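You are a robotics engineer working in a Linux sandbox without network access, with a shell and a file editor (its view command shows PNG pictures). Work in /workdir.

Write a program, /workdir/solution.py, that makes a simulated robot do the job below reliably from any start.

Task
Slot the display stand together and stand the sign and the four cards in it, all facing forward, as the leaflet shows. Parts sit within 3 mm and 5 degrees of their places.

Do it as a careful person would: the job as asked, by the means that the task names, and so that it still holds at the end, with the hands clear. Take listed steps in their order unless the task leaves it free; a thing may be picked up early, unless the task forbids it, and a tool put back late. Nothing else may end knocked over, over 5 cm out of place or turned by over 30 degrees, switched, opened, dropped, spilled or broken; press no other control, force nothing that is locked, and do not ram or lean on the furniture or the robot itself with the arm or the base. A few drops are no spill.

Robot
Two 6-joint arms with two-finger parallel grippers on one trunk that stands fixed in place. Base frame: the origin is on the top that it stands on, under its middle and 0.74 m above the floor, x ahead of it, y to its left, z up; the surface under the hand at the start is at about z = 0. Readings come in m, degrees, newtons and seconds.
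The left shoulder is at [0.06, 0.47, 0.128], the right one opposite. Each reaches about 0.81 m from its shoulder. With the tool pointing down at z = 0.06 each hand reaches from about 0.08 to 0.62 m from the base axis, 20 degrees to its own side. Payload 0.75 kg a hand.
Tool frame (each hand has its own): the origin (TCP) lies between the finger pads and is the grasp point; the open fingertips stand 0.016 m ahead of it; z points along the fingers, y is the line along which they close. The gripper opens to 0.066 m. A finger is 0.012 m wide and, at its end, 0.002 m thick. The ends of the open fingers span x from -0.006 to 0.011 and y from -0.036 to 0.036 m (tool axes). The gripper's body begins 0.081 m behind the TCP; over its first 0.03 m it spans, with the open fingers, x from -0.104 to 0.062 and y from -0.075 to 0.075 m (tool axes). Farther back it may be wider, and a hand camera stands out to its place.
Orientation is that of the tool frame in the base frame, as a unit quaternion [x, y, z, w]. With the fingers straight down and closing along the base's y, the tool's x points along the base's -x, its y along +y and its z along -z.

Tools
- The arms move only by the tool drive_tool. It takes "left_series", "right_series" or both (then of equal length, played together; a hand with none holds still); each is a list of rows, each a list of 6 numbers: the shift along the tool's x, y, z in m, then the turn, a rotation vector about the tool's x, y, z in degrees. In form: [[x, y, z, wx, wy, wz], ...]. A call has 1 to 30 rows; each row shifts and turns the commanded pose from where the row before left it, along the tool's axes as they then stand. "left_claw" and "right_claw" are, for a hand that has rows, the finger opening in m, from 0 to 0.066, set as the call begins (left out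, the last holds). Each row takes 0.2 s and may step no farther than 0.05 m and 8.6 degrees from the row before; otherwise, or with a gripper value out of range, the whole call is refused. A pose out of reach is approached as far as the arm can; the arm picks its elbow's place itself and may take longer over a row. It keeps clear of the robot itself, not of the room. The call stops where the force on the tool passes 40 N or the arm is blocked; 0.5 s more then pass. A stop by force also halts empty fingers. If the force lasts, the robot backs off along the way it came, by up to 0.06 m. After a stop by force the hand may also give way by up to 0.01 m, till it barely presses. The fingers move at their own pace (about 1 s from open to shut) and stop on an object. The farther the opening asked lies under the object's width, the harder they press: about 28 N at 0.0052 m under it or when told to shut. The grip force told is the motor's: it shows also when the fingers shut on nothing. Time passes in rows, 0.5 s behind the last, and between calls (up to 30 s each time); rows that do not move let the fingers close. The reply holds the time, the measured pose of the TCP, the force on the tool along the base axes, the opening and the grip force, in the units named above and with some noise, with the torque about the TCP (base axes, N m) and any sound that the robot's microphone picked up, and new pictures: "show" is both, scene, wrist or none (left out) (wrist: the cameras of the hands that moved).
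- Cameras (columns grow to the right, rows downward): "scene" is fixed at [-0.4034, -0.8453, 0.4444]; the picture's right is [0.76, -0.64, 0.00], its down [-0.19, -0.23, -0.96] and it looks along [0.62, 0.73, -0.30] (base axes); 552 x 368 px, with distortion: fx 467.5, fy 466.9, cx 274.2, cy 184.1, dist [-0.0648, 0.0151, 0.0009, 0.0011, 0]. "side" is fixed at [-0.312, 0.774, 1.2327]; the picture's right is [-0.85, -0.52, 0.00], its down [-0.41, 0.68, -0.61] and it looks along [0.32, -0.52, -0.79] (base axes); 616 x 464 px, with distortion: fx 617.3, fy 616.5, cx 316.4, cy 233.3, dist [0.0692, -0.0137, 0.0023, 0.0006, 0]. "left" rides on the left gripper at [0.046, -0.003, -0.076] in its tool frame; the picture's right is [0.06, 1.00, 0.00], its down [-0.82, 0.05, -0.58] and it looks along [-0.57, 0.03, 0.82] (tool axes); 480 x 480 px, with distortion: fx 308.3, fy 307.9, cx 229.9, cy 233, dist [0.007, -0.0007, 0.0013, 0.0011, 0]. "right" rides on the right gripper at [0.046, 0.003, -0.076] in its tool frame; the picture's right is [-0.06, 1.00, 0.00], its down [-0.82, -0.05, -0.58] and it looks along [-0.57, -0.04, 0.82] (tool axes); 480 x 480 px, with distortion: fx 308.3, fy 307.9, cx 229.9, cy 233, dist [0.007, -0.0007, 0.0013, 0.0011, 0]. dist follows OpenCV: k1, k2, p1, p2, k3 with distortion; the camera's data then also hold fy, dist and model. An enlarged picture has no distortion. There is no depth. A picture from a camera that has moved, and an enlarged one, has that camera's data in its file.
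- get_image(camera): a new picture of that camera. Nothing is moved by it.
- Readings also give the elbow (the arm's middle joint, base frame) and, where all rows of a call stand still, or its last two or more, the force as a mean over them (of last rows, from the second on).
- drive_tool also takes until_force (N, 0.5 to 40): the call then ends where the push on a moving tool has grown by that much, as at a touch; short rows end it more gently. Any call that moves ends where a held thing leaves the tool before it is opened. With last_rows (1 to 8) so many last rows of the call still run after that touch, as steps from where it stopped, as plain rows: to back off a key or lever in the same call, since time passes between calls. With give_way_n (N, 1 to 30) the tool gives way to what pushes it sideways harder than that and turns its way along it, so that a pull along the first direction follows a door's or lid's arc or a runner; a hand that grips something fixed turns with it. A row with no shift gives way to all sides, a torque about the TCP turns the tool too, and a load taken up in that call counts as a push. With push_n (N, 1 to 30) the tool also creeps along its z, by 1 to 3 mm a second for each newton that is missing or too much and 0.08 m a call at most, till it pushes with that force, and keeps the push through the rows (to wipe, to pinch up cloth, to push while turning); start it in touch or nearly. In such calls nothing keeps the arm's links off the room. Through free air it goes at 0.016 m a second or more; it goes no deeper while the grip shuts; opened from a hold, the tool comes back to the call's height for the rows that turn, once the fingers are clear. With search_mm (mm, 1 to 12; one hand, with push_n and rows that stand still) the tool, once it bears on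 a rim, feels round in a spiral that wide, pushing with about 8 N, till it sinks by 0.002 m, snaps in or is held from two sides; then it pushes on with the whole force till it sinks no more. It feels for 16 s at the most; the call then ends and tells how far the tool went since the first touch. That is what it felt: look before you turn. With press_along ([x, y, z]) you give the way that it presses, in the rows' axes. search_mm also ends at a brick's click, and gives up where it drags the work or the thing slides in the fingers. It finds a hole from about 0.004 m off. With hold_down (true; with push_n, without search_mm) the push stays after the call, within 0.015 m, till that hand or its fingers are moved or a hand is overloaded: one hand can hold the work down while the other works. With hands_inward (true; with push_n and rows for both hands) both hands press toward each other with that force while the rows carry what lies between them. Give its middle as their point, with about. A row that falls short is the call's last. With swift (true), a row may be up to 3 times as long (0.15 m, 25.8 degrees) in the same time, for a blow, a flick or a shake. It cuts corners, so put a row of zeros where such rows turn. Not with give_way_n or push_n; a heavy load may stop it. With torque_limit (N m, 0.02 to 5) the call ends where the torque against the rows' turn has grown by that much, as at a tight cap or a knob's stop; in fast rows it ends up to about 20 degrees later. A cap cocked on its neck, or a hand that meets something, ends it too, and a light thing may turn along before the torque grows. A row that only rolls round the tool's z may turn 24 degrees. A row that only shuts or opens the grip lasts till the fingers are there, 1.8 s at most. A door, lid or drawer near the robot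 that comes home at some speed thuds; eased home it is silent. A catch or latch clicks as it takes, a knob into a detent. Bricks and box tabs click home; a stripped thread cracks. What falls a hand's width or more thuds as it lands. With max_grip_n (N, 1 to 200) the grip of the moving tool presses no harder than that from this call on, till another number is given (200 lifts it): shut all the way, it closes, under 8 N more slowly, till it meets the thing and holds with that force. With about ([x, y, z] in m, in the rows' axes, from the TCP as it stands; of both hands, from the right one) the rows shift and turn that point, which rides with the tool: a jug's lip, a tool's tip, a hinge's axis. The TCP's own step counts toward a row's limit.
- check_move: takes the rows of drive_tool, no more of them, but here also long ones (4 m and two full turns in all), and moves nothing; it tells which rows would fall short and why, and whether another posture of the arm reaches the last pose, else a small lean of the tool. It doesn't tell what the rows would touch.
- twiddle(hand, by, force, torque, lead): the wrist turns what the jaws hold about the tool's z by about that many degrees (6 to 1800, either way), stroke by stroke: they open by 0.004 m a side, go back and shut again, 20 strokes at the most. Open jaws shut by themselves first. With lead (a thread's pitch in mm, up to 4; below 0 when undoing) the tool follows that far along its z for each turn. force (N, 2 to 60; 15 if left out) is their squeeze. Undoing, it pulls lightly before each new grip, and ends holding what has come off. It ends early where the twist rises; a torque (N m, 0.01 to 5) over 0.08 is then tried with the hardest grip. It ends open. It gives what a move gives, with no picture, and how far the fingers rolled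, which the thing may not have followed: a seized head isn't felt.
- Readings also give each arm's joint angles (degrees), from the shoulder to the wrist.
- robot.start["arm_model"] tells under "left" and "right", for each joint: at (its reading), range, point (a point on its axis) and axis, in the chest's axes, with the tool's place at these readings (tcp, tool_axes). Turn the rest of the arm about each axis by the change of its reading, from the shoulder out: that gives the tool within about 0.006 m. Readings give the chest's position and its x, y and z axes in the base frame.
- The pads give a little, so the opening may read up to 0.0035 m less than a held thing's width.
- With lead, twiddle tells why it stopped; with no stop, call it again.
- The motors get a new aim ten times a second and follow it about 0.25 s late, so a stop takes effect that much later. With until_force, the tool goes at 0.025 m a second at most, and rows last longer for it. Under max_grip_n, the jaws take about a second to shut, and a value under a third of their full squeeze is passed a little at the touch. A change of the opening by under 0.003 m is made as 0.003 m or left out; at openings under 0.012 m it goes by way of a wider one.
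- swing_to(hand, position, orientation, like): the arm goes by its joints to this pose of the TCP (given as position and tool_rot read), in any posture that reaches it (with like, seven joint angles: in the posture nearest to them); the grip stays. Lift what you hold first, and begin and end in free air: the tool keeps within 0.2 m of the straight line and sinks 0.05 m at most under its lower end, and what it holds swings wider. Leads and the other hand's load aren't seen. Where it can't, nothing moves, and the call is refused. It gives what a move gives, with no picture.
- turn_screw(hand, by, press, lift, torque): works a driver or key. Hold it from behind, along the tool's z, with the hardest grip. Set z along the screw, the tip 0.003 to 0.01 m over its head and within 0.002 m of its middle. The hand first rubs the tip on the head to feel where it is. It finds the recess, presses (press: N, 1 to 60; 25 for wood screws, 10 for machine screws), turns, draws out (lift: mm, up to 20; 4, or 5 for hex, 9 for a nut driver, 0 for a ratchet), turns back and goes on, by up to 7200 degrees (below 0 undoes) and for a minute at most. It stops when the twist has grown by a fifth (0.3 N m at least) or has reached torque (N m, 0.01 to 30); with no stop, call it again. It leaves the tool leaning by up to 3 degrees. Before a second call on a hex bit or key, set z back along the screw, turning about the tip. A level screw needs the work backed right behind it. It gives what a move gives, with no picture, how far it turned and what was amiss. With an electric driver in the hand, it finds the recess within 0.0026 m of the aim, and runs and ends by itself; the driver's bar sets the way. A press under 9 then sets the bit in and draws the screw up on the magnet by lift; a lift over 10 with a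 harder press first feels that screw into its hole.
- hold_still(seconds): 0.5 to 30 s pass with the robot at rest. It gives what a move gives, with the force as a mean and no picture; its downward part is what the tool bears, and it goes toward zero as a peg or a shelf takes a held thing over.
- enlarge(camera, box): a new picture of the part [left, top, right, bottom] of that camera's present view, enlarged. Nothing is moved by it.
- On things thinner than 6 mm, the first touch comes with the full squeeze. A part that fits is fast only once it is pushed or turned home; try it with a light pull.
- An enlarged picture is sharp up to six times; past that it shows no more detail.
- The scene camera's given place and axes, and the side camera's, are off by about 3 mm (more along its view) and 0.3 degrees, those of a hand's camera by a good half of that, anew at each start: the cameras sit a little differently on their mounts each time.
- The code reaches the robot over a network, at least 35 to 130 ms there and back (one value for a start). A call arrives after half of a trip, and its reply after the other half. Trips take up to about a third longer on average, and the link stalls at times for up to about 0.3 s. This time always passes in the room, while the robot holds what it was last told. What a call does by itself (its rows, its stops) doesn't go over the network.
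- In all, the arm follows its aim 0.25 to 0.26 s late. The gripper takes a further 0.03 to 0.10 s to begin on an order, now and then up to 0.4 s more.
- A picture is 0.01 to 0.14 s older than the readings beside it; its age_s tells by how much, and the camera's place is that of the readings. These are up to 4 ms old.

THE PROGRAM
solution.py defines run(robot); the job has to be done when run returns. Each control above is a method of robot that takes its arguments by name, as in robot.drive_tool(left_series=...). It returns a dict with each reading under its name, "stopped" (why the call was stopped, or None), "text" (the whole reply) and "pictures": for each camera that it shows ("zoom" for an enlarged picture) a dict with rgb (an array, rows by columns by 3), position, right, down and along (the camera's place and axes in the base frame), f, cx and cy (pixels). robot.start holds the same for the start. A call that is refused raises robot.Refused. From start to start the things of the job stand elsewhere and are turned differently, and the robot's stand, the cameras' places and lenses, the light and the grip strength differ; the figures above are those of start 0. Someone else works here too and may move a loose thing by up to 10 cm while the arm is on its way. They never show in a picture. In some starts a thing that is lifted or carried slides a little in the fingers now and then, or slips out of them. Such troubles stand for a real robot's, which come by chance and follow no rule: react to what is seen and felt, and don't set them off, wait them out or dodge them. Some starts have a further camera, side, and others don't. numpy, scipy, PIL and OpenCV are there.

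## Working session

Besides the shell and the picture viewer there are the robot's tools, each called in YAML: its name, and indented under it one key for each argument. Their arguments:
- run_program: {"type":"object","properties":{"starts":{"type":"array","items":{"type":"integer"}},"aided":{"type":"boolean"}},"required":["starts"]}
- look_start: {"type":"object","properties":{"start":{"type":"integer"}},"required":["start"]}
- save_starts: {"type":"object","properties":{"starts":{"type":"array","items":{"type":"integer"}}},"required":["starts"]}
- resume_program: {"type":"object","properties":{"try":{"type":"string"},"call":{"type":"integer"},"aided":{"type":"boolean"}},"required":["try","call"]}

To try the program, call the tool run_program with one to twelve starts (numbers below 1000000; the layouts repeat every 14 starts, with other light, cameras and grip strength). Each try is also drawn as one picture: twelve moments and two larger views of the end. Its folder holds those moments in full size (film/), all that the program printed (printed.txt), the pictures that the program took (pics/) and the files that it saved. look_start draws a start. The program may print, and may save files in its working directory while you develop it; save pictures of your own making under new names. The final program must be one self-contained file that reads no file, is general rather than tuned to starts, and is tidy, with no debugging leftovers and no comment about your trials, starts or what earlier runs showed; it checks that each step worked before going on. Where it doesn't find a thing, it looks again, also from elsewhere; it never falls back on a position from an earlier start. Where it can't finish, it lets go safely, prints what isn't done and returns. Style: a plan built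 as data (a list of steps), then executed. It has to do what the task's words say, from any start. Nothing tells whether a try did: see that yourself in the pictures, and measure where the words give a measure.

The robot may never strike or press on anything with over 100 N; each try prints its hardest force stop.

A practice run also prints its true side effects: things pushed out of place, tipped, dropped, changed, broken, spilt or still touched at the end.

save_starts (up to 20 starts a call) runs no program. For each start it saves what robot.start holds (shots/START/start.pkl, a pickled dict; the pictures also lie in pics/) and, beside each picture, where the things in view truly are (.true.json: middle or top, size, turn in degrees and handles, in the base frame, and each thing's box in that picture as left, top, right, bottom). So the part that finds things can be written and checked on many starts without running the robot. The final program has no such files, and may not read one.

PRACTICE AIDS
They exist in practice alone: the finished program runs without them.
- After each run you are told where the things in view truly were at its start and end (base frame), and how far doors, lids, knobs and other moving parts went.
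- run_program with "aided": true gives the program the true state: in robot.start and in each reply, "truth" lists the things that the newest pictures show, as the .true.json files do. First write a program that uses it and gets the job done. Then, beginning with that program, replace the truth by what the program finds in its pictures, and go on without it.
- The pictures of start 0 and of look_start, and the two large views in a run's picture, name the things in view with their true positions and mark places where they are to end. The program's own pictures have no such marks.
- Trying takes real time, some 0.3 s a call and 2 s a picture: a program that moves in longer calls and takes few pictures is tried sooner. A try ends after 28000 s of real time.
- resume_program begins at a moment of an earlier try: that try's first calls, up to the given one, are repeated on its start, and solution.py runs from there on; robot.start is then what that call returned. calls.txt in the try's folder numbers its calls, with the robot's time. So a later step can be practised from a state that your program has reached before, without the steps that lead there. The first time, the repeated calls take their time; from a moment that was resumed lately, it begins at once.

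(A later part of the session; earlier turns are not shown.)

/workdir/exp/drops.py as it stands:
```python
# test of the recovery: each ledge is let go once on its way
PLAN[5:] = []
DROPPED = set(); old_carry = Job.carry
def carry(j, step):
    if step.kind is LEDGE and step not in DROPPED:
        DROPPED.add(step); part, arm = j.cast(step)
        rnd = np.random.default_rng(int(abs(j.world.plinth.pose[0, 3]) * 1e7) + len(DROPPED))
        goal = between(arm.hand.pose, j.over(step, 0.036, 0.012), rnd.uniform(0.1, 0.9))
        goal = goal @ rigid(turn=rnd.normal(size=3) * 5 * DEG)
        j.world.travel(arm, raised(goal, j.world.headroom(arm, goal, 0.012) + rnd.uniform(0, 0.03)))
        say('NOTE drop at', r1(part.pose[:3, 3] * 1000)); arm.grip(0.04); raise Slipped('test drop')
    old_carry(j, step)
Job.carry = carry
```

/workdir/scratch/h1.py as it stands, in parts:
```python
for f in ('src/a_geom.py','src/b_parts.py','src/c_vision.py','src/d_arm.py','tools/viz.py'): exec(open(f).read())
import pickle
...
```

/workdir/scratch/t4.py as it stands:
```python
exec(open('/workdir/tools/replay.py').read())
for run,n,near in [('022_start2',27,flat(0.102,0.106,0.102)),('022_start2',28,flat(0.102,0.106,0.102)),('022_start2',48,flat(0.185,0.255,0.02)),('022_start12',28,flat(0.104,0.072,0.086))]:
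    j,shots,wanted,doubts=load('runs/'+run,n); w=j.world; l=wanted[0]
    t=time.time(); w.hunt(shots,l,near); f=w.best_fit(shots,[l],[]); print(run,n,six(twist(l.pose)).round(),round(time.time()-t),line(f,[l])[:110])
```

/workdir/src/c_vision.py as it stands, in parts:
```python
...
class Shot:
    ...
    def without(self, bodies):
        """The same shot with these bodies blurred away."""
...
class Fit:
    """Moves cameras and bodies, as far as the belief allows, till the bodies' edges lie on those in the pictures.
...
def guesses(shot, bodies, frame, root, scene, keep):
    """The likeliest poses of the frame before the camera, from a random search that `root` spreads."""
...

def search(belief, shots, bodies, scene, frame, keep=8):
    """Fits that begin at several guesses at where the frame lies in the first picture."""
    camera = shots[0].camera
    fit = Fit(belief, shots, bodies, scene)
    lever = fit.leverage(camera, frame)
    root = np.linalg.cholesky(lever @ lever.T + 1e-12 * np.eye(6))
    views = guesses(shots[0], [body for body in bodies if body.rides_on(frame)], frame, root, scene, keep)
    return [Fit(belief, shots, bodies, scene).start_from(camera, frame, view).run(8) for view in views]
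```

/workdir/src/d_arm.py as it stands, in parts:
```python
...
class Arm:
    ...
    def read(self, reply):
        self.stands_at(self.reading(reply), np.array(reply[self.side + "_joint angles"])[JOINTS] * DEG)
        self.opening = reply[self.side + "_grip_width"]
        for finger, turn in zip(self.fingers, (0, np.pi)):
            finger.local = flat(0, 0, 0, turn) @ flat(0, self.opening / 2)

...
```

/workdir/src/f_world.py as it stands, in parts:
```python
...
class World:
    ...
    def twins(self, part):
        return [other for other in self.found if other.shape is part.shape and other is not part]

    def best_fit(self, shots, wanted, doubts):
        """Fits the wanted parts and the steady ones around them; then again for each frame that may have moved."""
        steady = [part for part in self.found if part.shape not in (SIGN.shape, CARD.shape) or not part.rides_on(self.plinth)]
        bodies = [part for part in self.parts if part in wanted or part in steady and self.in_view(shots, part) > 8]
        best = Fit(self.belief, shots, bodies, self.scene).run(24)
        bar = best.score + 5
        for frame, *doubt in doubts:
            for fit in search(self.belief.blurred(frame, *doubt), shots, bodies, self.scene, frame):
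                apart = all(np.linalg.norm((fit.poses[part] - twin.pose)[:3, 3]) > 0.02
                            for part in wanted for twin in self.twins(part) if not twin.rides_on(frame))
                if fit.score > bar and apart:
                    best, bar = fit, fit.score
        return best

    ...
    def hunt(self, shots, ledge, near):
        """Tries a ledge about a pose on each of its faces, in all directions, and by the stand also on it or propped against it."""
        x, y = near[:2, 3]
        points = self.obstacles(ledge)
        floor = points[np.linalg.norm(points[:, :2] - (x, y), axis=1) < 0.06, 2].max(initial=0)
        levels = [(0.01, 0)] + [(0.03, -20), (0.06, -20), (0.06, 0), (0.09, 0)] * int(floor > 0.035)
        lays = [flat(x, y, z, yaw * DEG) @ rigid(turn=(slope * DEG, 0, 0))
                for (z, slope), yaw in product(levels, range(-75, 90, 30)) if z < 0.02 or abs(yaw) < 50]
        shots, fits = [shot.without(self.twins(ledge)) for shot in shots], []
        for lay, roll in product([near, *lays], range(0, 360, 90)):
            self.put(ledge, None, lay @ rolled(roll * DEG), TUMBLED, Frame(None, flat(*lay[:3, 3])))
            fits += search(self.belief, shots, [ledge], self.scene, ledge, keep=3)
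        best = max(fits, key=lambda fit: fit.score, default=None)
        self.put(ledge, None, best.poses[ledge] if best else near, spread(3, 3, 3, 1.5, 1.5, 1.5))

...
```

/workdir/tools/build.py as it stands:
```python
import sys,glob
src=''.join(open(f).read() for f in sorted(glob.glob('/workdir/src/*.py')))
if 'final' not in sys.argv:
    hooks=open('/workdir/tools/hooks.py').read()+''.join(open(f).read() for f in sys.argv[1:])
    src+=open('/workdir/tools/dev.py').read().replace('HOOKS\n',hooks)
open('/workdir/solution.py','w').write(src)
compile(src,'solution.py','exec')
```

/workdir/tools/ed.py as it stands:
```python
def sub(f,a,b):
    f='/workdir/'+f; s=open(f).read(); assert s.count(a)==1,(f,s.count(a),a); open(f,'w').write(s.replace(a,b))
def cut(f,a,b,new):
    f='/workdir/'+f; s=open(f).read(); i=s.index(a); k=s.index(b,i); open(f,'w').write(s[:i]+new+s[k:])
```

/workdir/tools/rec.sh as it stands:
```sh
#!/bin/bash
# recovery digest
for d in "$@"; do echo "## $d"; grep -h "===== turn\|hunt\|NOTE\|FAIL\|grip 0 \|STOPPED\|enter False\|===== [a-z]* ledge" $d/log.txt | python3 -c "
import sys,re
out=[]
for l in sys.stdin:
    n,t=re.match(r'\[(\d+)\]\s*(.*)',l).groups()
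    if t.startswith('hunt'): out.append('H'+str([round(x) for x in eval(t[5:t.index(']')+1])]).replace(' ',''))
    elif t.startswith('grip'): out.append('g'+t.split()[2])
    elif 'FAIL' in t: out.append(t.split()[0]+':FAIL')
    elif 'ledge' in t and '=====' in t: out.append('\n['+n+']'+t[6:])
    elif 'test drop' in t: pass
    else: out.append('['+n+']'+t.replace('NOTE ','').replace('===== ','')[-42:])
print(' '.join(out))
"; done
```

View /workdir/scratch/m.png

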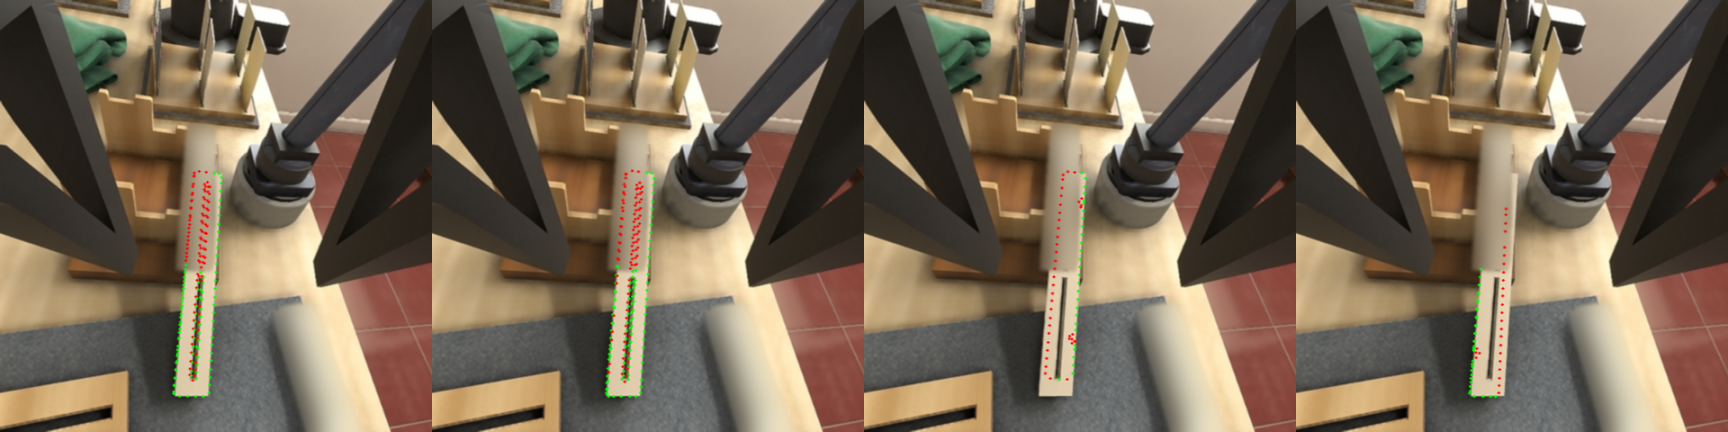

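```bash
cd /workdir && python3 - <<'E'
exec(open('/workdir/tools/ed.py').read())
c='src/c_vision.py'; w='src/f_world.py'
cut(c,'def search(','    fit = Fit(','''def search(belief, shots, bodies, scene, frame, guide, keep=8):
    """Fits that begin at several guesses at where the frame lies in one shot, the guide."""
    camera = guide.camera
''')
sub(c,'views = guesses(shots[0],','views = guesses(guide,')
sub(w,'bodies, self.scene, frame):','bodies, self.scene, frame, shots[0]):')
sub(w,"        shots, fits = [shot.without(self.twins(ledge)) for shot in shots], []\n","        twins = self.twins(ledge)\n        guide, fits = shots[0].without(twins), []\n")
sub(w,"[ledge], self.scene, ledge, keep=3)","[ledge, *twins], self.scene, ledge, guide, keep=3)")
E
python3 scratch/t4.py
```

```text
022_start2 27 [106.00 127.00  42.00 -22.00   0.00  -7.00] 38 score=155 z2=5 plin:54/52 chee:78/39 chee:78/47 ledg:70/39 *ledg:71/124 ledg:76/73 sign:38/23 yell:65/22 gree:
022_start2 28 [105.00 127.00  42.00 -22.00   1.00  -7.00] 47 score=149 z2=2 plin:56/42 chee:76/33 chee:85/19 ledg:79/48 *ledg:70/156 ledg:75/83 sign:60/26 yell:57/24 gree:
022_start2 48 [207.00 256.00  40.00   1.00 -90.00   3.00] 8 score=144 z2=2 plin:74/45 chee:74/31 chee:68/36 ledg:78/62 ledg:79/65 *ledg:65/61 sign:73/26 yell:63/20 gree:4
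022_start12 28 [ 98.00 110.00  41.00 -19.00  -3.00 -16.00] 38 score=155 z2=2 plin:70/44 chee:77/30 chee:74/34 ledg:75/58 *ledg:71/161 ledg:72/99 sign:61/32 yell:41/26 gree:
```

```bash
cd /workdir && python3 tools/build.py exp/drops.py
```

```text
(no output)
```

run_program:
  starts: [2,12,6,9]

```text
start 2: the program ran to its end; ended at 763 s after 289 calls; force stops 0; side effects: none; picture: runs/025_start2/film.png
truly, at the start (base frame, m): oak plinth middle [0.14, 0.015, 0.01], turned -96.0 degrees; stepped cheek middle [0.211, 0.293, 0.054], turned -86.0 degrees; stepped cheek middle [0.216, 0.223, 0.054], turned -86.0 degrees; slotted ledge middle [0.002, 0.248, 0.019], turned -85.0 degrees; slotted ledge middle [0.058, 0.247, 0.019], turned -88.0 degrees; slotted ledge middle [0.114, 0.247, 0.019], turned -85.0 degrees; green stall card middle [0.07, -0.305, 0.061], turned -92.0 degrees; pink stall card middle [0.004, -0.197, 0.061], turned -92.0 degrees; purple stall card middle [0.0, -0.303, 0.061], turned -92.0 degrees; yellow stall card middle [0.074, -0.199, 0.061], turned -92.0 degrees; stall sign middle [0.146, -0.255, 0.069], turned -92.0 degrees; lantern post middle [0.305, -0.517, 0.065], turned -90.0 degrees; green lantern panel middle [0.39, -0.545, 0.057], turned -90.0 degrees; purple lantern panel middle [0.424, -0.545, 0.057], turned -90.0 degrees; purple lantern panel middle [0.356, -0.545, 0.057], turned -90.0 degrees; green lantern panel middle [0.458, -0.545, 0.057], turned -90.0 degrees
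truly, at the end (base frame, m): oak plinth middle [0.141, 0.015, 0.01], turned -95.0 degrees; stepped cheek middle [0.147, 0.075, 0.054], turned -95.0 degrees; stepped cheek middle [0.135, -0.045, 0.054], turned -95.0 degrees; slotted ledge middle [0.185, 0.011, 0.098], turned -95.0 degrees; slotted ledge middle [0.142, 0.015, 0.068], turned -95.0 degrees; slotted ledge middle [0.098, 0.019, 0.038], turned -95.0 degrees; green stall card middle [0.07, -0.305, 0.061], turned -92.0 degrees; pink stall card middle [0.004, -0.197, 0.061], turned -92.0 degrees; purple stall card middle [0.0, -0.303, 0.061], turned -92.0 degrees; yellow stall card middle [0.074, -0.199, 0.061], turned -92.0 degrees; stall sign middle [0.146, -0.255, 0.069], turned -92.0 degrees; stall card rack middle [0.074, -0.252, 0.01], turned -92.0 degrees; stand parts board middle [0.134, 0.252, 0.01], turned -86.0 degrees; green t-shirt middle [0.304, -0.292, 0.023], its own corners (two of the hem, then the upper outer ends) [[0.215, -0.312, 0.002], [0.285, -0.371, 0.015], [0.359, -0.38, 0.011], [0.269, -0.191, 0.001]], the middle of its top edge [0.411, -0.325, 0.014], 24% lying open; lantern post middle [0.25, -0.517, 0.065], turned -90.0 degrees; crescent type block middle [0.249, 0.429, 0.02], turned -86.0 degrees
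front ledge, attempt 1: test drop
middle ledge, attempt 1: test drop
top ledge, attempt 1: test drop
The stand is together, with the sign and the four cards in it.

start 12: the program ran to its end; ended at 519 s after 243 calls; force stops 0; side effects: none; picture: runs/025_start12/film.png
truly, at the start (base frame, m): oak plinth middle [0.138, -0.006, 0.01], turned -88.0 degrees; stepped cheek middle [0.205, 0.275, 0.054], turned -88.0 degrees; stepped cheek middle [0.208, 0.205, 0.054], turned -88.0 degrees; slotted ledge middle [-0.006, 0.235, 0.019], turned -87.0 degrees; slotted ledge middle [0.051, 0.234, 0.019], turned -90.0 degrees; slotted ledge middle [0.107, 0.232, 0.019], turned -86.0 degrees; green stall card middle [0.065, -0.299, 0.061], turned -100.0 degrees; pink stall card middle [0.013, -0.183, 0.061], turned -100.0 degrees; purple stall card middle [-0.004, -0.288, 0.061], turned -100.0 degrees; yellow stall card middle [0.082, -0.195, 0.061], turned -100.0 degrees; stall sign middle [0.146, -0.26, 0.069], turned -100.0 degrees; lantern post middle [0.305, -0.517, 0.065], turned -90.0 degrees; lantern post middle [0.25, -0.517, 0.065], turned -90.0 degrees; purple lantern panel middle [0.356, -0.545, 0.057], turned -90.0 degrees; lantern post middle [0.305, -0.573, 0.065], turned -90.0 degrees; green lantern panel middle [0.39, -0.545, 0.057], turned -90.0 degrees
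truly, at the end (base frame, m): oak plinth middle [0.138, -0.006, 0.01], turned -88.0 degrees; stepped cheek middle [0.135, 0.054, 0.054], turned -88.0 degrees; stepped cheek middle [0.14, -0.066, 0.054], turned -88.0 degrees; slotted ledge middle [0.182, -0.004, 0.098], turned -87.0 degrees; slotted ledge middle [0.137, -0.006, 0.068], turned -87.0 degrees; slotted ledge middle [0.093, -0.007, 0.038], turned -87.0 degrees; green stall card middle [0.065, -0.299, 0.061], turned -100.0 degrees; pink stall card middle [0.013, -0.183, 0.061], turned -100.0 degrees; purple stall card middle [-0.004, -0.288, 0.061], turned -100.0 degrees; yellow stall card middle [0.082, -0.195, 0.061], turned -100.0 degrees; stall sign middle [0.146, -0.26, 0.069], turned -100.0 degrees; stall card rack middle [0.076, -0.247, 0.01], turned -100.0 degrees; stand parts board middle [0.127, 0.237, 0.01], turned -87.0 degrees; green t-shirt middle [0.304, -0.292, 0.023], its own corners (two of the hem, then the upper outer ends) [[0.215, -0.312, 0.002], [0.285, -0.371, 0.015], [0.359, -0.38, 0.011], [0.269, -0.191, 0.001]], the middle of its top edge [0.411, -0.325, 0.014], 24% lying open; lantern post middle [0.25, -0.517, 0.065], turned -90.0 degrees; crescent type block middle [0.249, 0.429, 0.02], turned -86.0 degrees
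front ledge, attempt 1: test drop
middle ledge, attempt 1: the middle ledge is not where it was
middle ledge, attempt 2: test drop
top ledge, attempt 1: test drop
The stand is together, with the sign and the four cards in it.

start 6: the program ran to its end; ended at 678 s after 280 calls; force stops 0; side effects: none; picture: runs/025_start6/film.png
truly, at the start (base frame, m): oak plinth middle [0.181, -0.008, 0.01], turned -95.0 degrees; stepped cheek middle [0.202, 0.289, 0.054], turned -83.0 degrees; stepped cheek middle [0.21, 0.219, 0.054], turned -83.0 degrees; slotted ledge middle [-0.005, 0.231, 0.019], turned -82.0 degrees; slotted ledge middle [0.051, 0.234, 0.019], turned -85.0 degrees; slotted ledge middle [0.107, 0.237, 0.019], turned -81.0 degrees; green stall card middle [0.08, -0.312, 0.061], turned -88.0 degrees; pink stall card middle [0.007, -0.208, 0.061], turned -88.0 degrees; purple stall card middle [0.011, -0.314, 0.061], turned -88.0 degrees; yellow stall card middle [0.077, -0.206, 0.061], turned -88.0 degrees; stall sign middle [0.152, -0.256, 0.069], turned -88.0 degrees; letter i type block middle [0.377, 0.495, 0.02], turned -98.0 degrees; letter b type block middle [0.377, 0.429, 0.02], turned -96.0 degrees; brass wedge middle [0.441, 0.495, 0.018], turned -95.0 degrees; letter m type block middle [0.313, 0.495, 0.02], turned -87.0 degrees; letter a type block middle [0.313, 0.429, 0.02], turned -93.0 degrees
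truly, at the end (base frame, m): oak plinth middle [0.181, -0.008, 0.01], turned -96.0 degrees; stepped cheek middle [0.187, 0.052, 0.054], turned -95.0 degrees; stepped cheek middle [0.176, -0.068, 0.054], turned -95.0 degrees; slotted ledge middle [0.225, -0.012, 0.098], turned -95.0 degrees; slotted ledge middle [0.182, -0.008, 0.068], turned -95.0 degrees; slotted ledge middle [0.137, -0.004, 0.038], turned -96.0 degrees; green stall card middle [0.08, -0.312, 0.061], turned -88.0 degrees; pink stall card middle [0.007, -0.208, 0.061], turned -88.0 degrees; purple stall card middle [0.011, -0.314, 0.061], turned -88.0 degrees; yellow stall card middle [0.077, -0.206, 0.061], turned -88.0 degrees; stall sign middle [0.152, -0.256, 0.069], turned -88.0 degrees; stall card rack middle [0.081, -0.258, 0.01], turned -88.0 degrees; stand parts board middle [0.127, 0.243, 0.01], turned -83.0 degrees; green t-shirt middle [0.304, -0.292, 0.023], its own corners (two of the hem, then the upper outer ends) [[0.215, -0.312, 0.002], [0.285, -0.371, 0.015], [0.359, -0.38, 0.011], [0.269, -0.191, 0.001]], the middle of its top edge [0.411, -0.325, 0.014], 24% lying open; lantern post middle [0.25, -0.517, 0.065], turned -90.0 degrees; crescent type block middle [0.249, 0.429, 0.02], turned -86.0 degrees
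front ledge, attempt 1: test drop
middle ledge, attempt 1: test drop
top ledge, attempt 1: test drop
The stand is together, with the sign and the four cards in it.

start 9: the program ran to its end; ended at 736 s after 292 calls; force stops 0; side effects: none; picture: runs/025_start9/film.png
truly, at the start (base frame, m): oak plinth middle [0.185, -0.006, 0.01], turned -90.0 degrees; stepped cheek middle [0.195, 0.28, 0.054], turned -85.0 degrees; stepped cheek middle [0.201, 0.21, 0.054], turned -85.0 degrees; slotted ledge middle [-0.014, 0.231, 0.019], turned -84.0 degrees; slotted ledge middle [0.042, 0.232, 0.019], turned -87.0 degrees; slotted ledge middle [0.098, 0.232, 0.019], turned -84.0 degrees; green stall card middle [0.062, -0.303, 0.061], turned -94.0 degrees; pink stall card middle [0.0, -0.192, 0.061], turned -94.0 degrees; purple stall card middle [-0.008, -0.298, 0.061], turned -94.0 degrees; yellow stall card middle [0.07, -0.198, 0.061], turned -94.0 degrees; stall sign middle [0.139, -0.256, 0.069], turned -94.0 degrees; letter i type block middle [0.377, 0.495, 0.02], turned -98.0 degrees; letter b type block middle [0.377, 0.429, 0.02], turned -96.0 degrees; brass wedge middle [0.441, 0.495, 0.018], turned -95.0 degrees; letter m type block middle [0.313, 0.495, 0.02], turned -87.0 degrees; type board middle [0.345, 0.462, 0.004], turned -90.0 degrees
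truly, at the end (base frame, m): oak plinth middle [0.185, -0.005, 0.01], turned -90.0 degrees; stepped cheek middle [0.185, 0.055, 0.054], turned -90.0 degrees; stepped cheek middle [0.186, -0.065, 0.054], turned -90.0 degrees; slotted ledge middle [0.229, -0.005, 0.098], turned -90.0 degrees; slotted ledge middle [0.185, -0.005, 0.068], turned -90.0 degrees; slotted ledge middle [0.142, -0.005, 0.038], turned -90.0 degrees; green stall card middle [0.062, -0.303, 0.061], turned -94.0 degrees; pink stall card middle [0.0, -0.192, 0.061], turned -94.0 degrees; purple stall card middle [-0.008, -0.298, 0.061], turned -94.0 degrees; yellow stall card middle [0.07, -0.198, 0.061], turned -94.0 degrees; stall sign middle [0.139, -0.256, 0.069], turned -94.0 degrees; stall card rack middle [0.068, -0.251, 0.01], turned -94.0 degrees; stand parts board middle [0.119, 0.238, 0.01], turned -85.0 degrees; green t-shirt middle [0.304, -0.292, 0.023], its own corners (two of the hem, then the upper outer ends) [[0.215, -0.312, 0.002], [0.285, -0.371, 0.015], [0.359, -0.38, 0.011], [0.269, -0.191, 0.001]], the middle of its top edge [0.411, -0.325, 0.014], 24% lying open; lantern post middle [0.25, -0.517, 0.065], turned -90.0 degrees; crescent type block middle [0.249, 0.429, 0.02], turned -86.0 degrees
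front ledge, attempt 1: test drop
middle ledge, attempt 1: test drop
top ledge, attempt 1: test drop
The stand is together, with the sign and the four cards in it.
```

```bash
cd /workdir && tools/rec.sh runs/025_start*
```

```text
## runs/025_start12
g0.0048 g0.005 
[70]front ledge g0.0243 [79]drop at [104.7, 194.6, 50.2] H[105,194,8,0,0,4] H[104,194,9,0,0,4] g0.0244 
[125]middle ledge look26:FAIL [128]pt 1: the middle ledge is not where it was H[103,220,8,0,0,1] H[103,219,8,0,0,1] g0.0244 [143]drop at [118.3, 54.0, 116.2] H[117,52,70,14,1,0] H[117,52,70,14,1,0] g0.0244 
[190]top ledge g0.0244 [199]drop at [54.4, 151.3, 70.9] H[48,148,8,0,1,-6] H[48,147,18,-3,1,-6] g0.0243 [243]r, with the sign and the four cards in it.
## runs/025_start2
g0.0051 g0.0051 
[83]front ledge g0.0246 [92]drop at [100.1, 126.3, 49.9] H[103,124,29,-9,22,-11] H[103,125,29,-9,22,-11] g0.0246 
[129]middle ledge g0.0246 [138]drop at [111.5, 77.6, 107.5] H[62,83,32,-12,-78,15] H[61,82,38,-2,161,-4] g0.024 [154]turn 180.0 H[213,256,32,0,-90,0] H[213,256,32,0,-90,0] g0.0213 [174]turn -90.0 H[201,257,20,0,0,2] H[201,257,20,0,0,2] g0.0246 
[219]top ledge g0.0246 [228]drop at [109.9, 105.8, 95.1] H[71,115,19,2,-86,-5] H[49,115,19,5,90,2] g0.0213 [244]turn 90.0 H[239,256,20,0,-1,5] H[239,256,20,0,-1,5] g0.0246 [289]r, with the sign and the four cards in it.
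## runs/025_start6
g0.005 g0.005 
[73]front ledge g0.0246 [85]drop at [105.5, 110.3, 68.6] H[84,111,20,-12,-92,-18] H[62,119,20,18,92,-11] g0.0214 [101]turn 90.0 H[209,260,42,-15,179,0] H[209,260,42,-15,179,0] g0.0244 [121]turn 180.0 H[189,256,33,7,-90,7] H[189,257,33,7,-90,7] g0.0214 [141]turn -90.0 H[178,254,20,0,0,7] H[178,253,20,0,0,7] g0.0246 
[181]middle ledge g0.0246 [190]drop at [106.9, 112.5, 84.6] H[95,112,6,4,1,-25] H[94,112,7,4,2,-25] g0.0246 
[226]top ledge g0.0246 [235]drop at [81.4, 131.1, 76.1] H[82,130,9,6,0,4] H[82,130,10,6,1,4] g0.0244 [280]r, with the sign and the four cards in it.
## runs/025_start9
g0.0048 g0.0048 
[72]front ledge g0.0244 [81]drop at [102.4, 165.7, 52.0] H[98,166,8,0,0,-2] H[97,167,9,1,1,-2] g0.0244 
[112]middle ledge g0.0244 [121]drop at [103.0, 116.9, 82.9] H[55,111,31,-2,-177,-9] H[55,110,30,-2,-179,-8] g0.0244 [137]turn -180.0 H[186,242,33,0,-90,0] H[186,242,33,0,-90,0] g0.0215 [158]turn -90.0 H[179,242,20,0,0,4] H[179,242,20,0,0,4] g0.0244 
[197]top ledge g0.0244 [206]drop at [87.6, 125.2, 83.9] H[76,124,29,-47,-172,-8] H[76,124,30,-47,-171,-8] g0.0244 [222]turn -180.0 H[190,243,33,4,-90,4] H[190,243,32,4,-90,4] g0.0215 [243]turn -90.0 H[178,242,20,0,0,5] H[179,241,20,0,0,5] g0.0244 [292]r, with the sign and the four cards in it.
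```

```bash
cd /workdir && ls && wc -l src/*.py && cat tools/build.py && cat tools/brief.sh && cat tools/hooks.py && cat tools/dev.py
```

```text
exp
old
pics
runs
scratch
shots
solution.py
src
start0
tools
  208 src/a_geom.py
   66 src/b_parts.py
  297 src/c_vision.py
  227 src/d_arm.py
   74 src/e_plan.py
  183 src/f_world.py
  307 src/g_job.py
 1362 total
import sys,glob
src=''.join(open(f).read() for f in sorted(glob.glob('/workdir/src/*.py')))
if 'final' not in sys.argv:
    hooks=open('/workdir/tools/hooks.py').read()+''.join(open(f).read() for f in sys.argv[1:])
    src+=open('/workdir/tools/dev.py').read().replace('HOOKS\n',hooks)
open('/workdir/solution.py','w').write(src)
compile(src,'solution.py','exec')
#!/bin/bash
for d in /workdir/runs/$1_start*; do echo "## $(basename $d)"; grep -h "===== \|STOPPED\|SOUND\|FAIL\|WIDE\|enter False\|leans\|NOTE" $d/log.txt | python3 -c "
import sys,re
out=[]
for l in sys.stdin:
    n,t=re.match(r'\[(\d+)\]\s*(.*)',l).groups()
    if 'leans' in t: out.append('L'+str(list(eval(t[6:]).values())).replace(' ',''))
    elif 'enter False' in t: out.append('F')
    elif t.startswith('===== straighten'): out.append('S:'+t.split()[2])
    elif t.startswith('====='): out.append(t[6:].replace(' card','').replace(' cheek','C').replace(' ledge','L'))
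    elif 'WIDE' in t and 'FAIL' not in t:
        if int(n)>14: out.append(t.split()[0]+':wide'+(t[t.index('mv')+3:].replace(' ','') if 'mv' in t else ''))
    elif 'FAIL' in t: out.append(t.split()[0]+':FAIL')
    else: out.append('['+n+']'+t[:90].split(';')[0])
print(' '.join(out))
"; tail -8 $d/log.txt | grep -h "Error\|Trouble" | cut -c1-200; done
r1 = lambda v: np.round(v, 1).tolist()
wrap(Job, 'do', None, lambda j, step: (say('=====', step.name), snap(j)))
wrap(Job, 'finish', None, lambda j: (say('===== finish'), snap(j)))
wrap(Job, 'straighten', None, lambda j, s: (say('===== straighten', s.name), snap(j)))
wrap(World, 'find', None, lambda w, p, *v: v or say('===== FIND', p.name))
wrap(Job, 'recover', None, lambda j, s: (say('===== recover'), snap(j)))
wrap(Job, 'turn_over', None, lambda j, s: (say('===== turn', j.roll(s) / DEG), snap(j)))
wrap(World, 'hunt', lambda w, r, s, l, n: say('  hunt', r1(six(twist(l.pose))), f'{time.process_time() - DEV["t0"]:.0f}s'), lambda w, *a: DEV.update(t0=time.process_time()))
plain_print = print
def print(*a): say('NOTE', *a); plain_print(*a)
wrap(Job, 'inspect', lambda j, r: say('  leans', {s.name: r1(j.offset(s)[4] / DEG) for s in j.done if s.kind.leans}))
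wrap(Arm, 'move', lambda a, r, goal, *x, **k: say('  move', a.side, r1(goal[:3, 3] * 1000), 'err', r1(six(twist(inverse(goal) @ a.hand.pose)))))
wrap(Arm, 'grip', lambda a, r, o: say('  grip', o, a.opening, DEV['last'][a.side + '_finger_force']))
wrap(Job, 'sight', lambda j, r, s: say('  offset', r1(six(j.offset(s))), *(('inhand', r1(six(twist(s.kind.grasps[0] @ j.chosen[s.name].local)))) if j.chosen[s.name].parent is j.arms[s.kind.side].hand else ())))
wrap(Arm, 'line_up', lambda a, r, f, g, p: say('  line_up', r1(six(a.course(f, g)[1])), 'z', r1((f.pose - g)[2, 3] * 1000)))
wrap(Job, 'enter', lambda j, r, s: say('  enter', r))
wrap(Arm, 'lower', lambda a, r, f, g: say('  lower', r1(six(twist(inverse(g) @ f.pose))), 'goal z', r1(g[2, 3] * 1000)))


# ---- development hooks (not part of the final program)
import pickle, time, traceback, copy
from PIL import Image
np.set_printoptions(precision=2, suppress=True, linewidth=220, floatmode='fixed', sign=' ')
LOG = []; DEV = dict(calls=0, looks=0, job=None)
def say(*a): LOG.append(f"[{DEV['calls']}] " + ' '.join(str(x) for x in a))
def six(t): return np.r_[t[:3] * 1000, t[3:] / DEG]
def overlay(shot, bodies, scene):
    im = np.clip(shot.raw, 0, 255).astype(np.uint8).copy()
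    for b in bodies:
        e = visible_edges(shot, b, scene, 9)
        if not len(e['index']): continue
        o, s = edge_candidates(shot, e, np.full(len(e['index']), 4.))
        noise = np.hypot(0.6, 0.12e-3 * shot.f / e["points"][:, 2])
        m = (s * np.exp(-0.25 * (o / noise[:, None]) ** 2)).max(1)
        for u, mm in zip(e['pixels'], m):
            cv2.circle(im, tuple(np.int32(np.round(u * 16))), 14, (0, 255, 0) if mm > 0.4 else (255, 0, 0), -1, cv2.LINE_AA, 4)
    return im[::-1, ::-1]
def wrap(cls, name, after=None, before=None):
    old = getattr(cls, name)
    def new(self, *a, **k):
        if before: before(self, *a, **k)
        r = old(self, *a, **k)
        if after: after(self, r, *a, **k)
        return r
    setattr(cls, name, new)
wrap(Shot, '__init__', lambda s, r, p, c: setattr(s, 'raw', p['rgb']))
def frames_of(j): return list(dict.fromkeys([*j.belief.frames, *j.world.scene]))
def dump_state(j, shots=(), wanted=(), doubts=()):
    frames = frames_of(j); ix = lambda f: None if f is None else frames.index(f)
    return dict(start=DEV['start'], chosen={k: ix(f) for k, f in j.chosen.items()}, done=[s.name for s in j.done], calls=DEV['calls'], looks=DEV['looks'], home=j.home and (ix(j.home[0]), j.home[1]),
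                arms={s: {k: copy.deepcopy(v) for k, v in a.__dict__.items() if isinstance(v, (np.ndarray, float, int, type(None))) and k != 'robot'} for s, a in j.arms.items()},
                frames=[(f.name, ix(f.parent), f.local.copy(), getattr(f, 'angles', None), getattr(f, 'errors', None)) for f in frames],
                cover=j.belief.cover.copy(), found=[ix(f) for f in j.world.found], wanted=[ix(f) for f in wanted],
                doubts=[[ix(x) if isinstance(x, Frame) else x for x in d] for d in doubts],
                shots=[(ix(s.camera), s.f, s.centre, cv2.imencode('.png', s.raw)[1]) for s in shots])
def before_fit(w, shots, wanted, doubts):
    DEV['t'] = time.process_time(); DEV['prior'] = [inverse(shots[0].camera.pose) @ x.pose for x in wanted]
    DEV['blob'] = dump_state(DEV['job'], shots, wanted, doubts); DEV['belief'] = w.belief
def after_fit(w, f, shots, wanted, doubts):
    DEV['looks'] += 1; n = DEV['looks']; f.place(f.state)
    DEV['line'] = (f'{time.process_time() - DEV["t"]:.1f}s z2={f.state @ f.state:.0f}' + (' WIDE ' if f.belief is not w.belief else ' ')
        + ' '.join(f"{'*' if b in wanted else ''}{b.name[:4]}:{f.support[b] * 100:.0f}/{f.seen[b]}" for b in f.bodies)
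        + (f" mv {six(twist(inverse(DEV['prior'][0]) @ inverse(shots[0].camera.pose) @ wanted[0].pose)).round(1).tolist()}" if wanted else ''))
    Image.fromarray(np.concatenate([overlay(s, f.bodies, w.scene) for s in shots], 1)).save(f'look{n:03d}.jpg', quality=92)
    f.place(0 * f.state); pickle.dump(DEV['blob'], open(f'look{n:03d}.pkl', 'wb'))
wrap(World, 'best_fit', after_fit, before_fit)
wrap(World, 'look', lambda w, ok, *a, **k: say(f"look{DEV['looks']}", 'OK' if ok else 'FAIL', DEV['line']))
wrap(Job, '__init__', lambda j, r, robot: DEV.update(job=j))
def snap(j, *a):
    pickle.dump(dump_state(j), open(f"snap{DEV['calls']:04d}.pkl", 'wb'))
def fill(j, b):
    for a in j.arms.values(): a.expect_drift()
    fr = frames_of(j)
    for f, (name, p, local, ang, err) in zip(fr, b['frames']):
        f.name = name; f.parent = None if p is None else fr[p]; f.local = local
        if ang is not None: f.angles = ang; f.shift(err)
    j.belief.cover = b['cover']; j.world.found = {fr[i] for i in b['found']}; j.chosen = {k: fr[i] for k, i in b['chosen'].items()}
    j.done = [s for s in PLAN if s.name in b['done']]
    if b.get('home'): j.home = (None if b['home'][0] is None else fr[b['home'][0]], b['home'][1])
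    for s, d in b['arms'].items(): j.arms[s].__dict__.update(d)
    return fr
def restore(robot, path):
    b = pickle.load(open(path, 'rb')); robot.start = DEV['start'] = b['start']; DEV.update(calls=b['calls'], looks=b['looks'])
    j = Job(robot); fill(j, b)
    return j
MOVES = []
def before_follow(a, path, *x, **k): DEV['f'] = (a.joints.angles.copy(), a.aim.copy(), a.bias.copy())
def after_follow(a, r, path, *x, **k): MOVES.append((DEV['calls'], a.side, *DEV['f'], np.array(path), a.aim.copy(), a.joints.angles.copy(), k.get('learn', True), DEV['last'][a.side + '_ft_force']))
wrap(Arm, 'follow', after_follow, before_follow)
class Spy:
    def __init__(s, robot): s._r = robot; s.start = robot.start; s.Refused = robot.Refused
    def __getattr__(s, name):
        def call(**k):
            r = getattr(s._r, name)(**k); DEV['calls'] += 1; DEV['last'] = r
            if 'out of reach' in r.get('text', ''): say('NOTE short', [l[-150:] for l in r['text'].split('\n') if 'out of reach' in l])
            if r.get('stopped'): say('STOPPED', r['stopped'])
            if 'sound' in r.get('text', '') or 'heard' in r.get('text', ''): say('SOUND', [l for l in r['text'].split('\n') if 'sound' in l or 'heard' in l])
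            return r
        return call
HOOKS
plain_run = run
def run(robot):
    if 'arm_model' in robot.start: DEV['start'] = {k: v if k != 'pictures' else {c: {a: b for a, b in p.items() if a != 'rgb'} for c, p in v.items()} for k, v in robot.start.items()}
    try: plain_run(Spy(robot))
    except Exception as e:
        say(traceback.format_exc()); print('EXC', repr(e)[:200])
    j = DEV['job']; snap(j); pickle.dump(MOVES, open('moves.pkl', 'wb'))
    for s, a in j.arms.items(): say(s, 'errors', a.joints.errors / DEG, 'mount', six(twist(inverse(a.mount) @ a.camera.local)), 'bias', (a.bias / DEG).ravel())
    open('log.txt', 'w').write('\n'.join(LOG) + '\n')
```

```bash
cd /workdir && cat src/a_geom.py src/b_parts.py
```

```text
import copy
from contextlib import suppress
from dataclasses import dataclass
from functools import lru_cache
from itertools import permutations, product

import cv2
import numpy as np
from scipy.spatial.transform import Rotation

MM = 0.001
DEG = np.pi / 180


# ---------------------------------------------------------------- poses

def rigid(shift=(0, 0, 0), turn=(0, 0, 0)):
    """Pose from a shift (m) and a rotation vector (rad)."""
    pose = np.eye(4)
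    pose[:3, :3] = cv2.Rodrigues(np.array(turn, float))[0]
    pose[:3, 3] = shift
    return pose


def inverse(pose):
    back = np.eye(4)
    back[:3, :3] = pose[:3, :3].T
    back[:3, 3] = -pose[:3, :3].T @ pose[:3, 3]
    return back


def twist(pose):
    """Shift and rotation vector of a pose, as six numbers."""
    return np.r_[pose[:3, 3], Rotation.from_matrix(pose[:3, :3]).as_rotvec()]


def moved(pose, step):
    """The pose after a step (shift and turn) along its own axes."""
    return pose @ rigid(step[:3], step[3:])


def apply(pose, points):
    return np.asarray(points, float) @ pose[:3, :3].T + pose[:3, 3]


def transfer(pose):
    """The matrix that turns a step along the pose's axes into one along the axes that it is given in."""
    turn = pose[:3, :3]
    return np.block([[turn, np.cross(pose[:3, 3], turn.T).T], [np.zeros((3, 3)), turn]])


def between(start, goal, share):
    return moved(start, twist(inverse(start) @ goal) * share)


def distance(start, goal):
    """The length of the way between two poses; a turn of 1 degree counts as 4 mm."""
    step = twist(inverse(start) @ goal)
    return max(np.linalg.norm(step[:3]), np.linalg.norm(step[3:]) * 0.004 / DEG)


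def crossings(boxes, starts, rays):
    """After how many of its lengths each ray enters and leaves each box."""
    cuts = (boxes[:, :, None, :] - starts) / np.where(np.abs(rays) < 1e-9, 1e-9, rays)
    return cuts.min(axis=1).max(axis=2), cuts.max(axis=1).min(axis=2)


def raised(pose, height):
    return rigid((0, 0, height)) @ pose


def flat(x, y, z=0.0, yaw=0.0):
    return rigid((x, y, z), (0, 0, yaw))


def spread(x, y, z, rx, ry, rz):
    """Standard deviations of a pose, given in mm and degrees."""
    return np.array([x * MM, y * MM, z * MM, rx * DEG, ry * DEG, rz * DEG])


class Frame:
    """A pose that rides on another one, and perhaps has a shape."""

    gain = np.eye(6)

    def __init__(self, parent, local, shape=None, name=""):
        self.parent, self.local, self.shape, self.name = parent, local, shape, name

    @property
    def pose(self):
        return self.local if self.parent is None else self.parent.pose @ self.local

    def rides_on(self, other):
        return self is other or (self.parent is not None and self.parent.rides_on(other))

    def attach(self, parent):
        pose = self.pose
        self.parent = parent
        self.local = pose if parent is None else inverse(parent.pose) @ pose

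    def state(self):
        return self.local

    def shift(self, origin, step):
        """Takes the state that lies a step (six numbers) from an earlier one."""
        self.local = moved(origin, step)


class Belief:
    """How well the frames are known: one covariance over the steps of all of them."""

    def __init__(self):
        self.frames, self.cover = [], np.zeros((0, 0))

    def span(self, frames):
        return np.concatenate([6 * self.frames.index(frame) + np.arange(6) for frame in frames])

    def reset(self, frame, sigma, pivot=None):
        """Forgets what was known of the frame; it now has this spread."""
        if frame not in self.frames:
            self.frames.append(frame)
            self.cover = np.pad(self.cover, (0, 6))
        span = self.span([frame])
        self.cover[span] = self.cover[:, span] = 0
        self.blur(frame, sigma, pivot)
        return frame

    def blur(self, frame, sigma, pivot=None):
        """Adds a spread along the axes of the pivot, or else along the frame's own."""
        link = np.eye(6) if pivot is None else transfer(inverse(frame.pose) @ pivot.pose)
        span = self.span([frame])
        self.cover[np.ix_(span, span)] += link * sigma ** 2 @ link.T

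    def blurred(self, frame, sigma, pivot=None):
        other = copy.copy(self)
        other.cover = self.cover.copy()
        other.blur(frame, sigma, pivot)
        return other

    def root(self, frames):
        span = self.span(frames)
        return np.linalg.cholesky(self.cover[np.ix_(span, span)])

    def adopt(self, fit):
        """Takes over what a fit found, for its own frames and for those linked with them."""
        self.cover = fit.belief.cover
        gain = np.linalg.solve(fit.root, self.cover[self.span(fit.frames)]).T
        for frame, step in zip(self.frames, (gain @ fit.state).reshape(-1, 6)):
            frame.shift(frame.state(), step)
        self.cover -= gain @ (np.eye(len(fit.state)) - fit.cover) @ gain.T
        self.cover = (self.cover + self.cover.T) / 2


# ---------------------------------------------------------------- shapes

class Shape:
    """Points along a body's edges, and boxes inside it that hide what lies behind. Built in mm."""

    def __init__(self):
        self.rows, self.boxes = [], []

    def edge(self, a, b, face, other, hollow=False, grazing=0.005):
        """An edge between two faces. It shows if one faces the eye by more than `grazing`, or in a hollow, if both do."""
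        a, b = np.array(a, float), np.array(b, float)
        length = np.linalg.norm(b - a)
        count = int(np.ceil(length / 1.0)) | 1
        number = self.rows[-1][-1] + 1 if self.rows else 0
        for t in (np.arange(count) + 0.5) / count:
            self.rows.append([*(a + t * (b - a)) * MM, *(b - a) / length, *face, *other,
                              min(t, 1 - t) * length * MM, length / count * MM, hollow, grazing, number])

    def prism(self, outline, half, axis):
        """An anticlockwise outline (across, up), drawn out along the x (0) or y (1) axis."""
        def lift(point, depth):
            return (depth, point[0], point[1]) if axis == 0 else (point[0], depth, point[1])
        outline = np.array(outline, float)
        runs = np.roll(outline, -1, axis=0) - outline
        normals = runs[:, ::-1] * [1, -1] / np.linalg.norm(runs, axis=1)[:, None]
        for i, corner in enumerate(outline):
            for side in (-1, 1):
                self.edge(lift(corner, side * half), lift(corner + runs[i], side * half),
                          lift(normals[i], 0), lift((0, 0), side))
            self.edge(lift(corner, -half), lift(corner, half), lift(normals[i], 0),
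                      lift(normals[i - 1], 0), normals[i - 1] @ runs[i] > 0)

    def slot(self, x, y, half_x, half_y, top, bevel, depth):
        """A bevelled slot in a top face; the half sizes are those of its mouth."""
        corners = np.array([(-1, -1), (1, -1), (1, 1), (-1, 1), (-1, -1)], float)
        for a, b in zip(corners, corners[1:]):
            inward = -(a + b) / 2
            slope = np.r_[inward * depth, bevel] / np.hypot(depth, bevel)
            for inset, z, face in ((0, top, (0, 0, 1)), (bevel, top - depth, slope)):
                size = np.array([half_x, half_y]) - inset
                self.edge((*(a * size + (x, y)), z), (*(b * size + (x, y)), z), face, (0, 0, 1), True, 0.15 if not inset else 0.02)

    def box(self, low, high):
        self.boxes.append((np.array(low) * MM, np.array(high) * MM))

    def done(self):
        rows = np.array(self.rows, float).reshape(-1, 17)
        self.points, self.runs, self.face, self.other = (rows[:, i:i + 3] for i in (0, 3, 6, 9))
        self.room, self.pitch, self.hollow, self.grazing = rows[:, 12:16].T
        self.number = rows[:, 16].astype(int)
        self.boxes = np.array(self.boxes, float).reshape(-1, 2, 3)
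        tops = [np.stack(np.meshgrid(*(np.linspace(a, b, int((b - a) / 0.005) + 2) for a, b in zip(low[:2], high)), high[2]), -1)
                for low, high in self.boxes]
        self.hull = np.concatenate([self.points[::4], *(top.reshape(-1, 3) for top in tops)])
        return self


def plinth_shape(slot_y=60, slot_l=46.65, slot_w=4.45, bevel=1.2, depth=1.8, slot_x=0):
    shape = Shape()
    shape.prism([(-100, 0), (100, 0), (100, 20), (-100, 20)], 70, 0)
    for y in (-slot_y, slot_y):
        shape.slot(slot_x, y, slot_l, slot_w, 20, bevel, depth)
    shape.box((-69.5, -99.5, 0), (69.5, 99.5, 17.5))
    return shape.done()


def ledge_shape(w=12.55, h=21.9, slot_y=41, slot_l=38.85, slot_w=2.45, bevel=1.2, depth=1.8, notch_y=60, notch_w=3.4, notch_h=4.8):
    shape = Shape()
    notches = [(y + dy, z) for y in (-notch_y, notch_y) for dy, z in ((-notch_w, 0), (-notch_w, notch_h), (notch_w, notch_h), (notch_w, 0))]
    shape.prism([(-90, 0), *notches, (90, 0), (90, h), (-90, h)], w, 0)
    for y in (-slot_y, slot_y):
        shape.slot(0, y, slot_w, slot_l, h, bevel, depth)
    shape.box((-12, -89.5, 4.5), (12, 89.5, 19.5))
    return shape.done()


def cheek_shape(pitch=44, seat=13, z1=12, rise=30, top=80, c=1.5, half=3, tab=45, tabd=11.5, tabc=1.5, end=66):
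    shape = Shape()
    horn = top - z1 - 2 * rise
    def cap(a, b, z):
        return [(a, z - c), (a - c, z), (b + c, z), (b, z - c)]
    outline = [(-end, 0), (-tab, 0), (-tab, tabc - tabd), (tabc - tab, -tabd), (tab - tabc, -tabd), (tab, tabc - tabd), (tab, 0), (end, 0)]
    outline += cap(end, pitch + seat, top)
    for k in (2, 1, 0):
        x, z = (k - 1) * pitch, z1 + k * rise
        outline += [(x + seat, z), (x - seat, z)] + cap(x - seat, max(x - pitch + seat, -end), z + horn)
        shape.box((x - seat, -2.8, 0.2), (end - 0.3, 2.8, z - 0.3))
        shape.box((max(x - pitch + seat, -end) + 0.3, -2.8, 0.2), (x - seat - 0.3, 2.8, z + horn - c))
    shape.prism(outline, half, 1)
    shape.box((0.3 - tab, -2.8, tabc - tabd), (tab - 0.3, 2.8, 1))
    return shape.done()


def card_shape(half=36.85, height=104.8, thick=0.95):
    shape = Shape()
    shape.prism([(-half, 0), (half, 0), (half, height), (-half, height)], thick, 0)
    shape.box((-0.7, 0.3 - half, 0.3), (0.7, half - 0.3, height - 0.3))
    return shape.done()


def sign_shape(half=84.85, height=121.5, thick=0.85, tab=12.5, inner=4, outer=78):
    shape = Shape()
    tabs = [point for a, b in ((-outer, -inner), (inner, outer)) for point in ((a, tab), (a, 0), (b, 0), (b, tab))]
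    shape.prism([(-half, tab), *tabs, (half, tab), (half, height), (-half, height)], thick, 0)
    shape.box((-0.7, 0.3 - half, tab), (0.7, half - 0.3, height - 0.3))
    shape.box((-0.7, 0.3 - outer, 0.3), (0.7, outer - 0.3, tab))
    return shape.done()


def block_shape(*boxes):
    """A thing that only hides others."""
    shape = Shape()
    for low, high in boxes:
        shape.box(low, high)
    return shape.done()


def finger_shape():
    """A tapering finger, with a margin; its pad lies in the plane y = 0."""
    return block_shape(*(((-7 - 0.28 * back, -1, 18 - back), (8 + 0.28 * back, 4 + 0.33 * back, 28 - back))
                         for back in range(10, 101, 10)))
```

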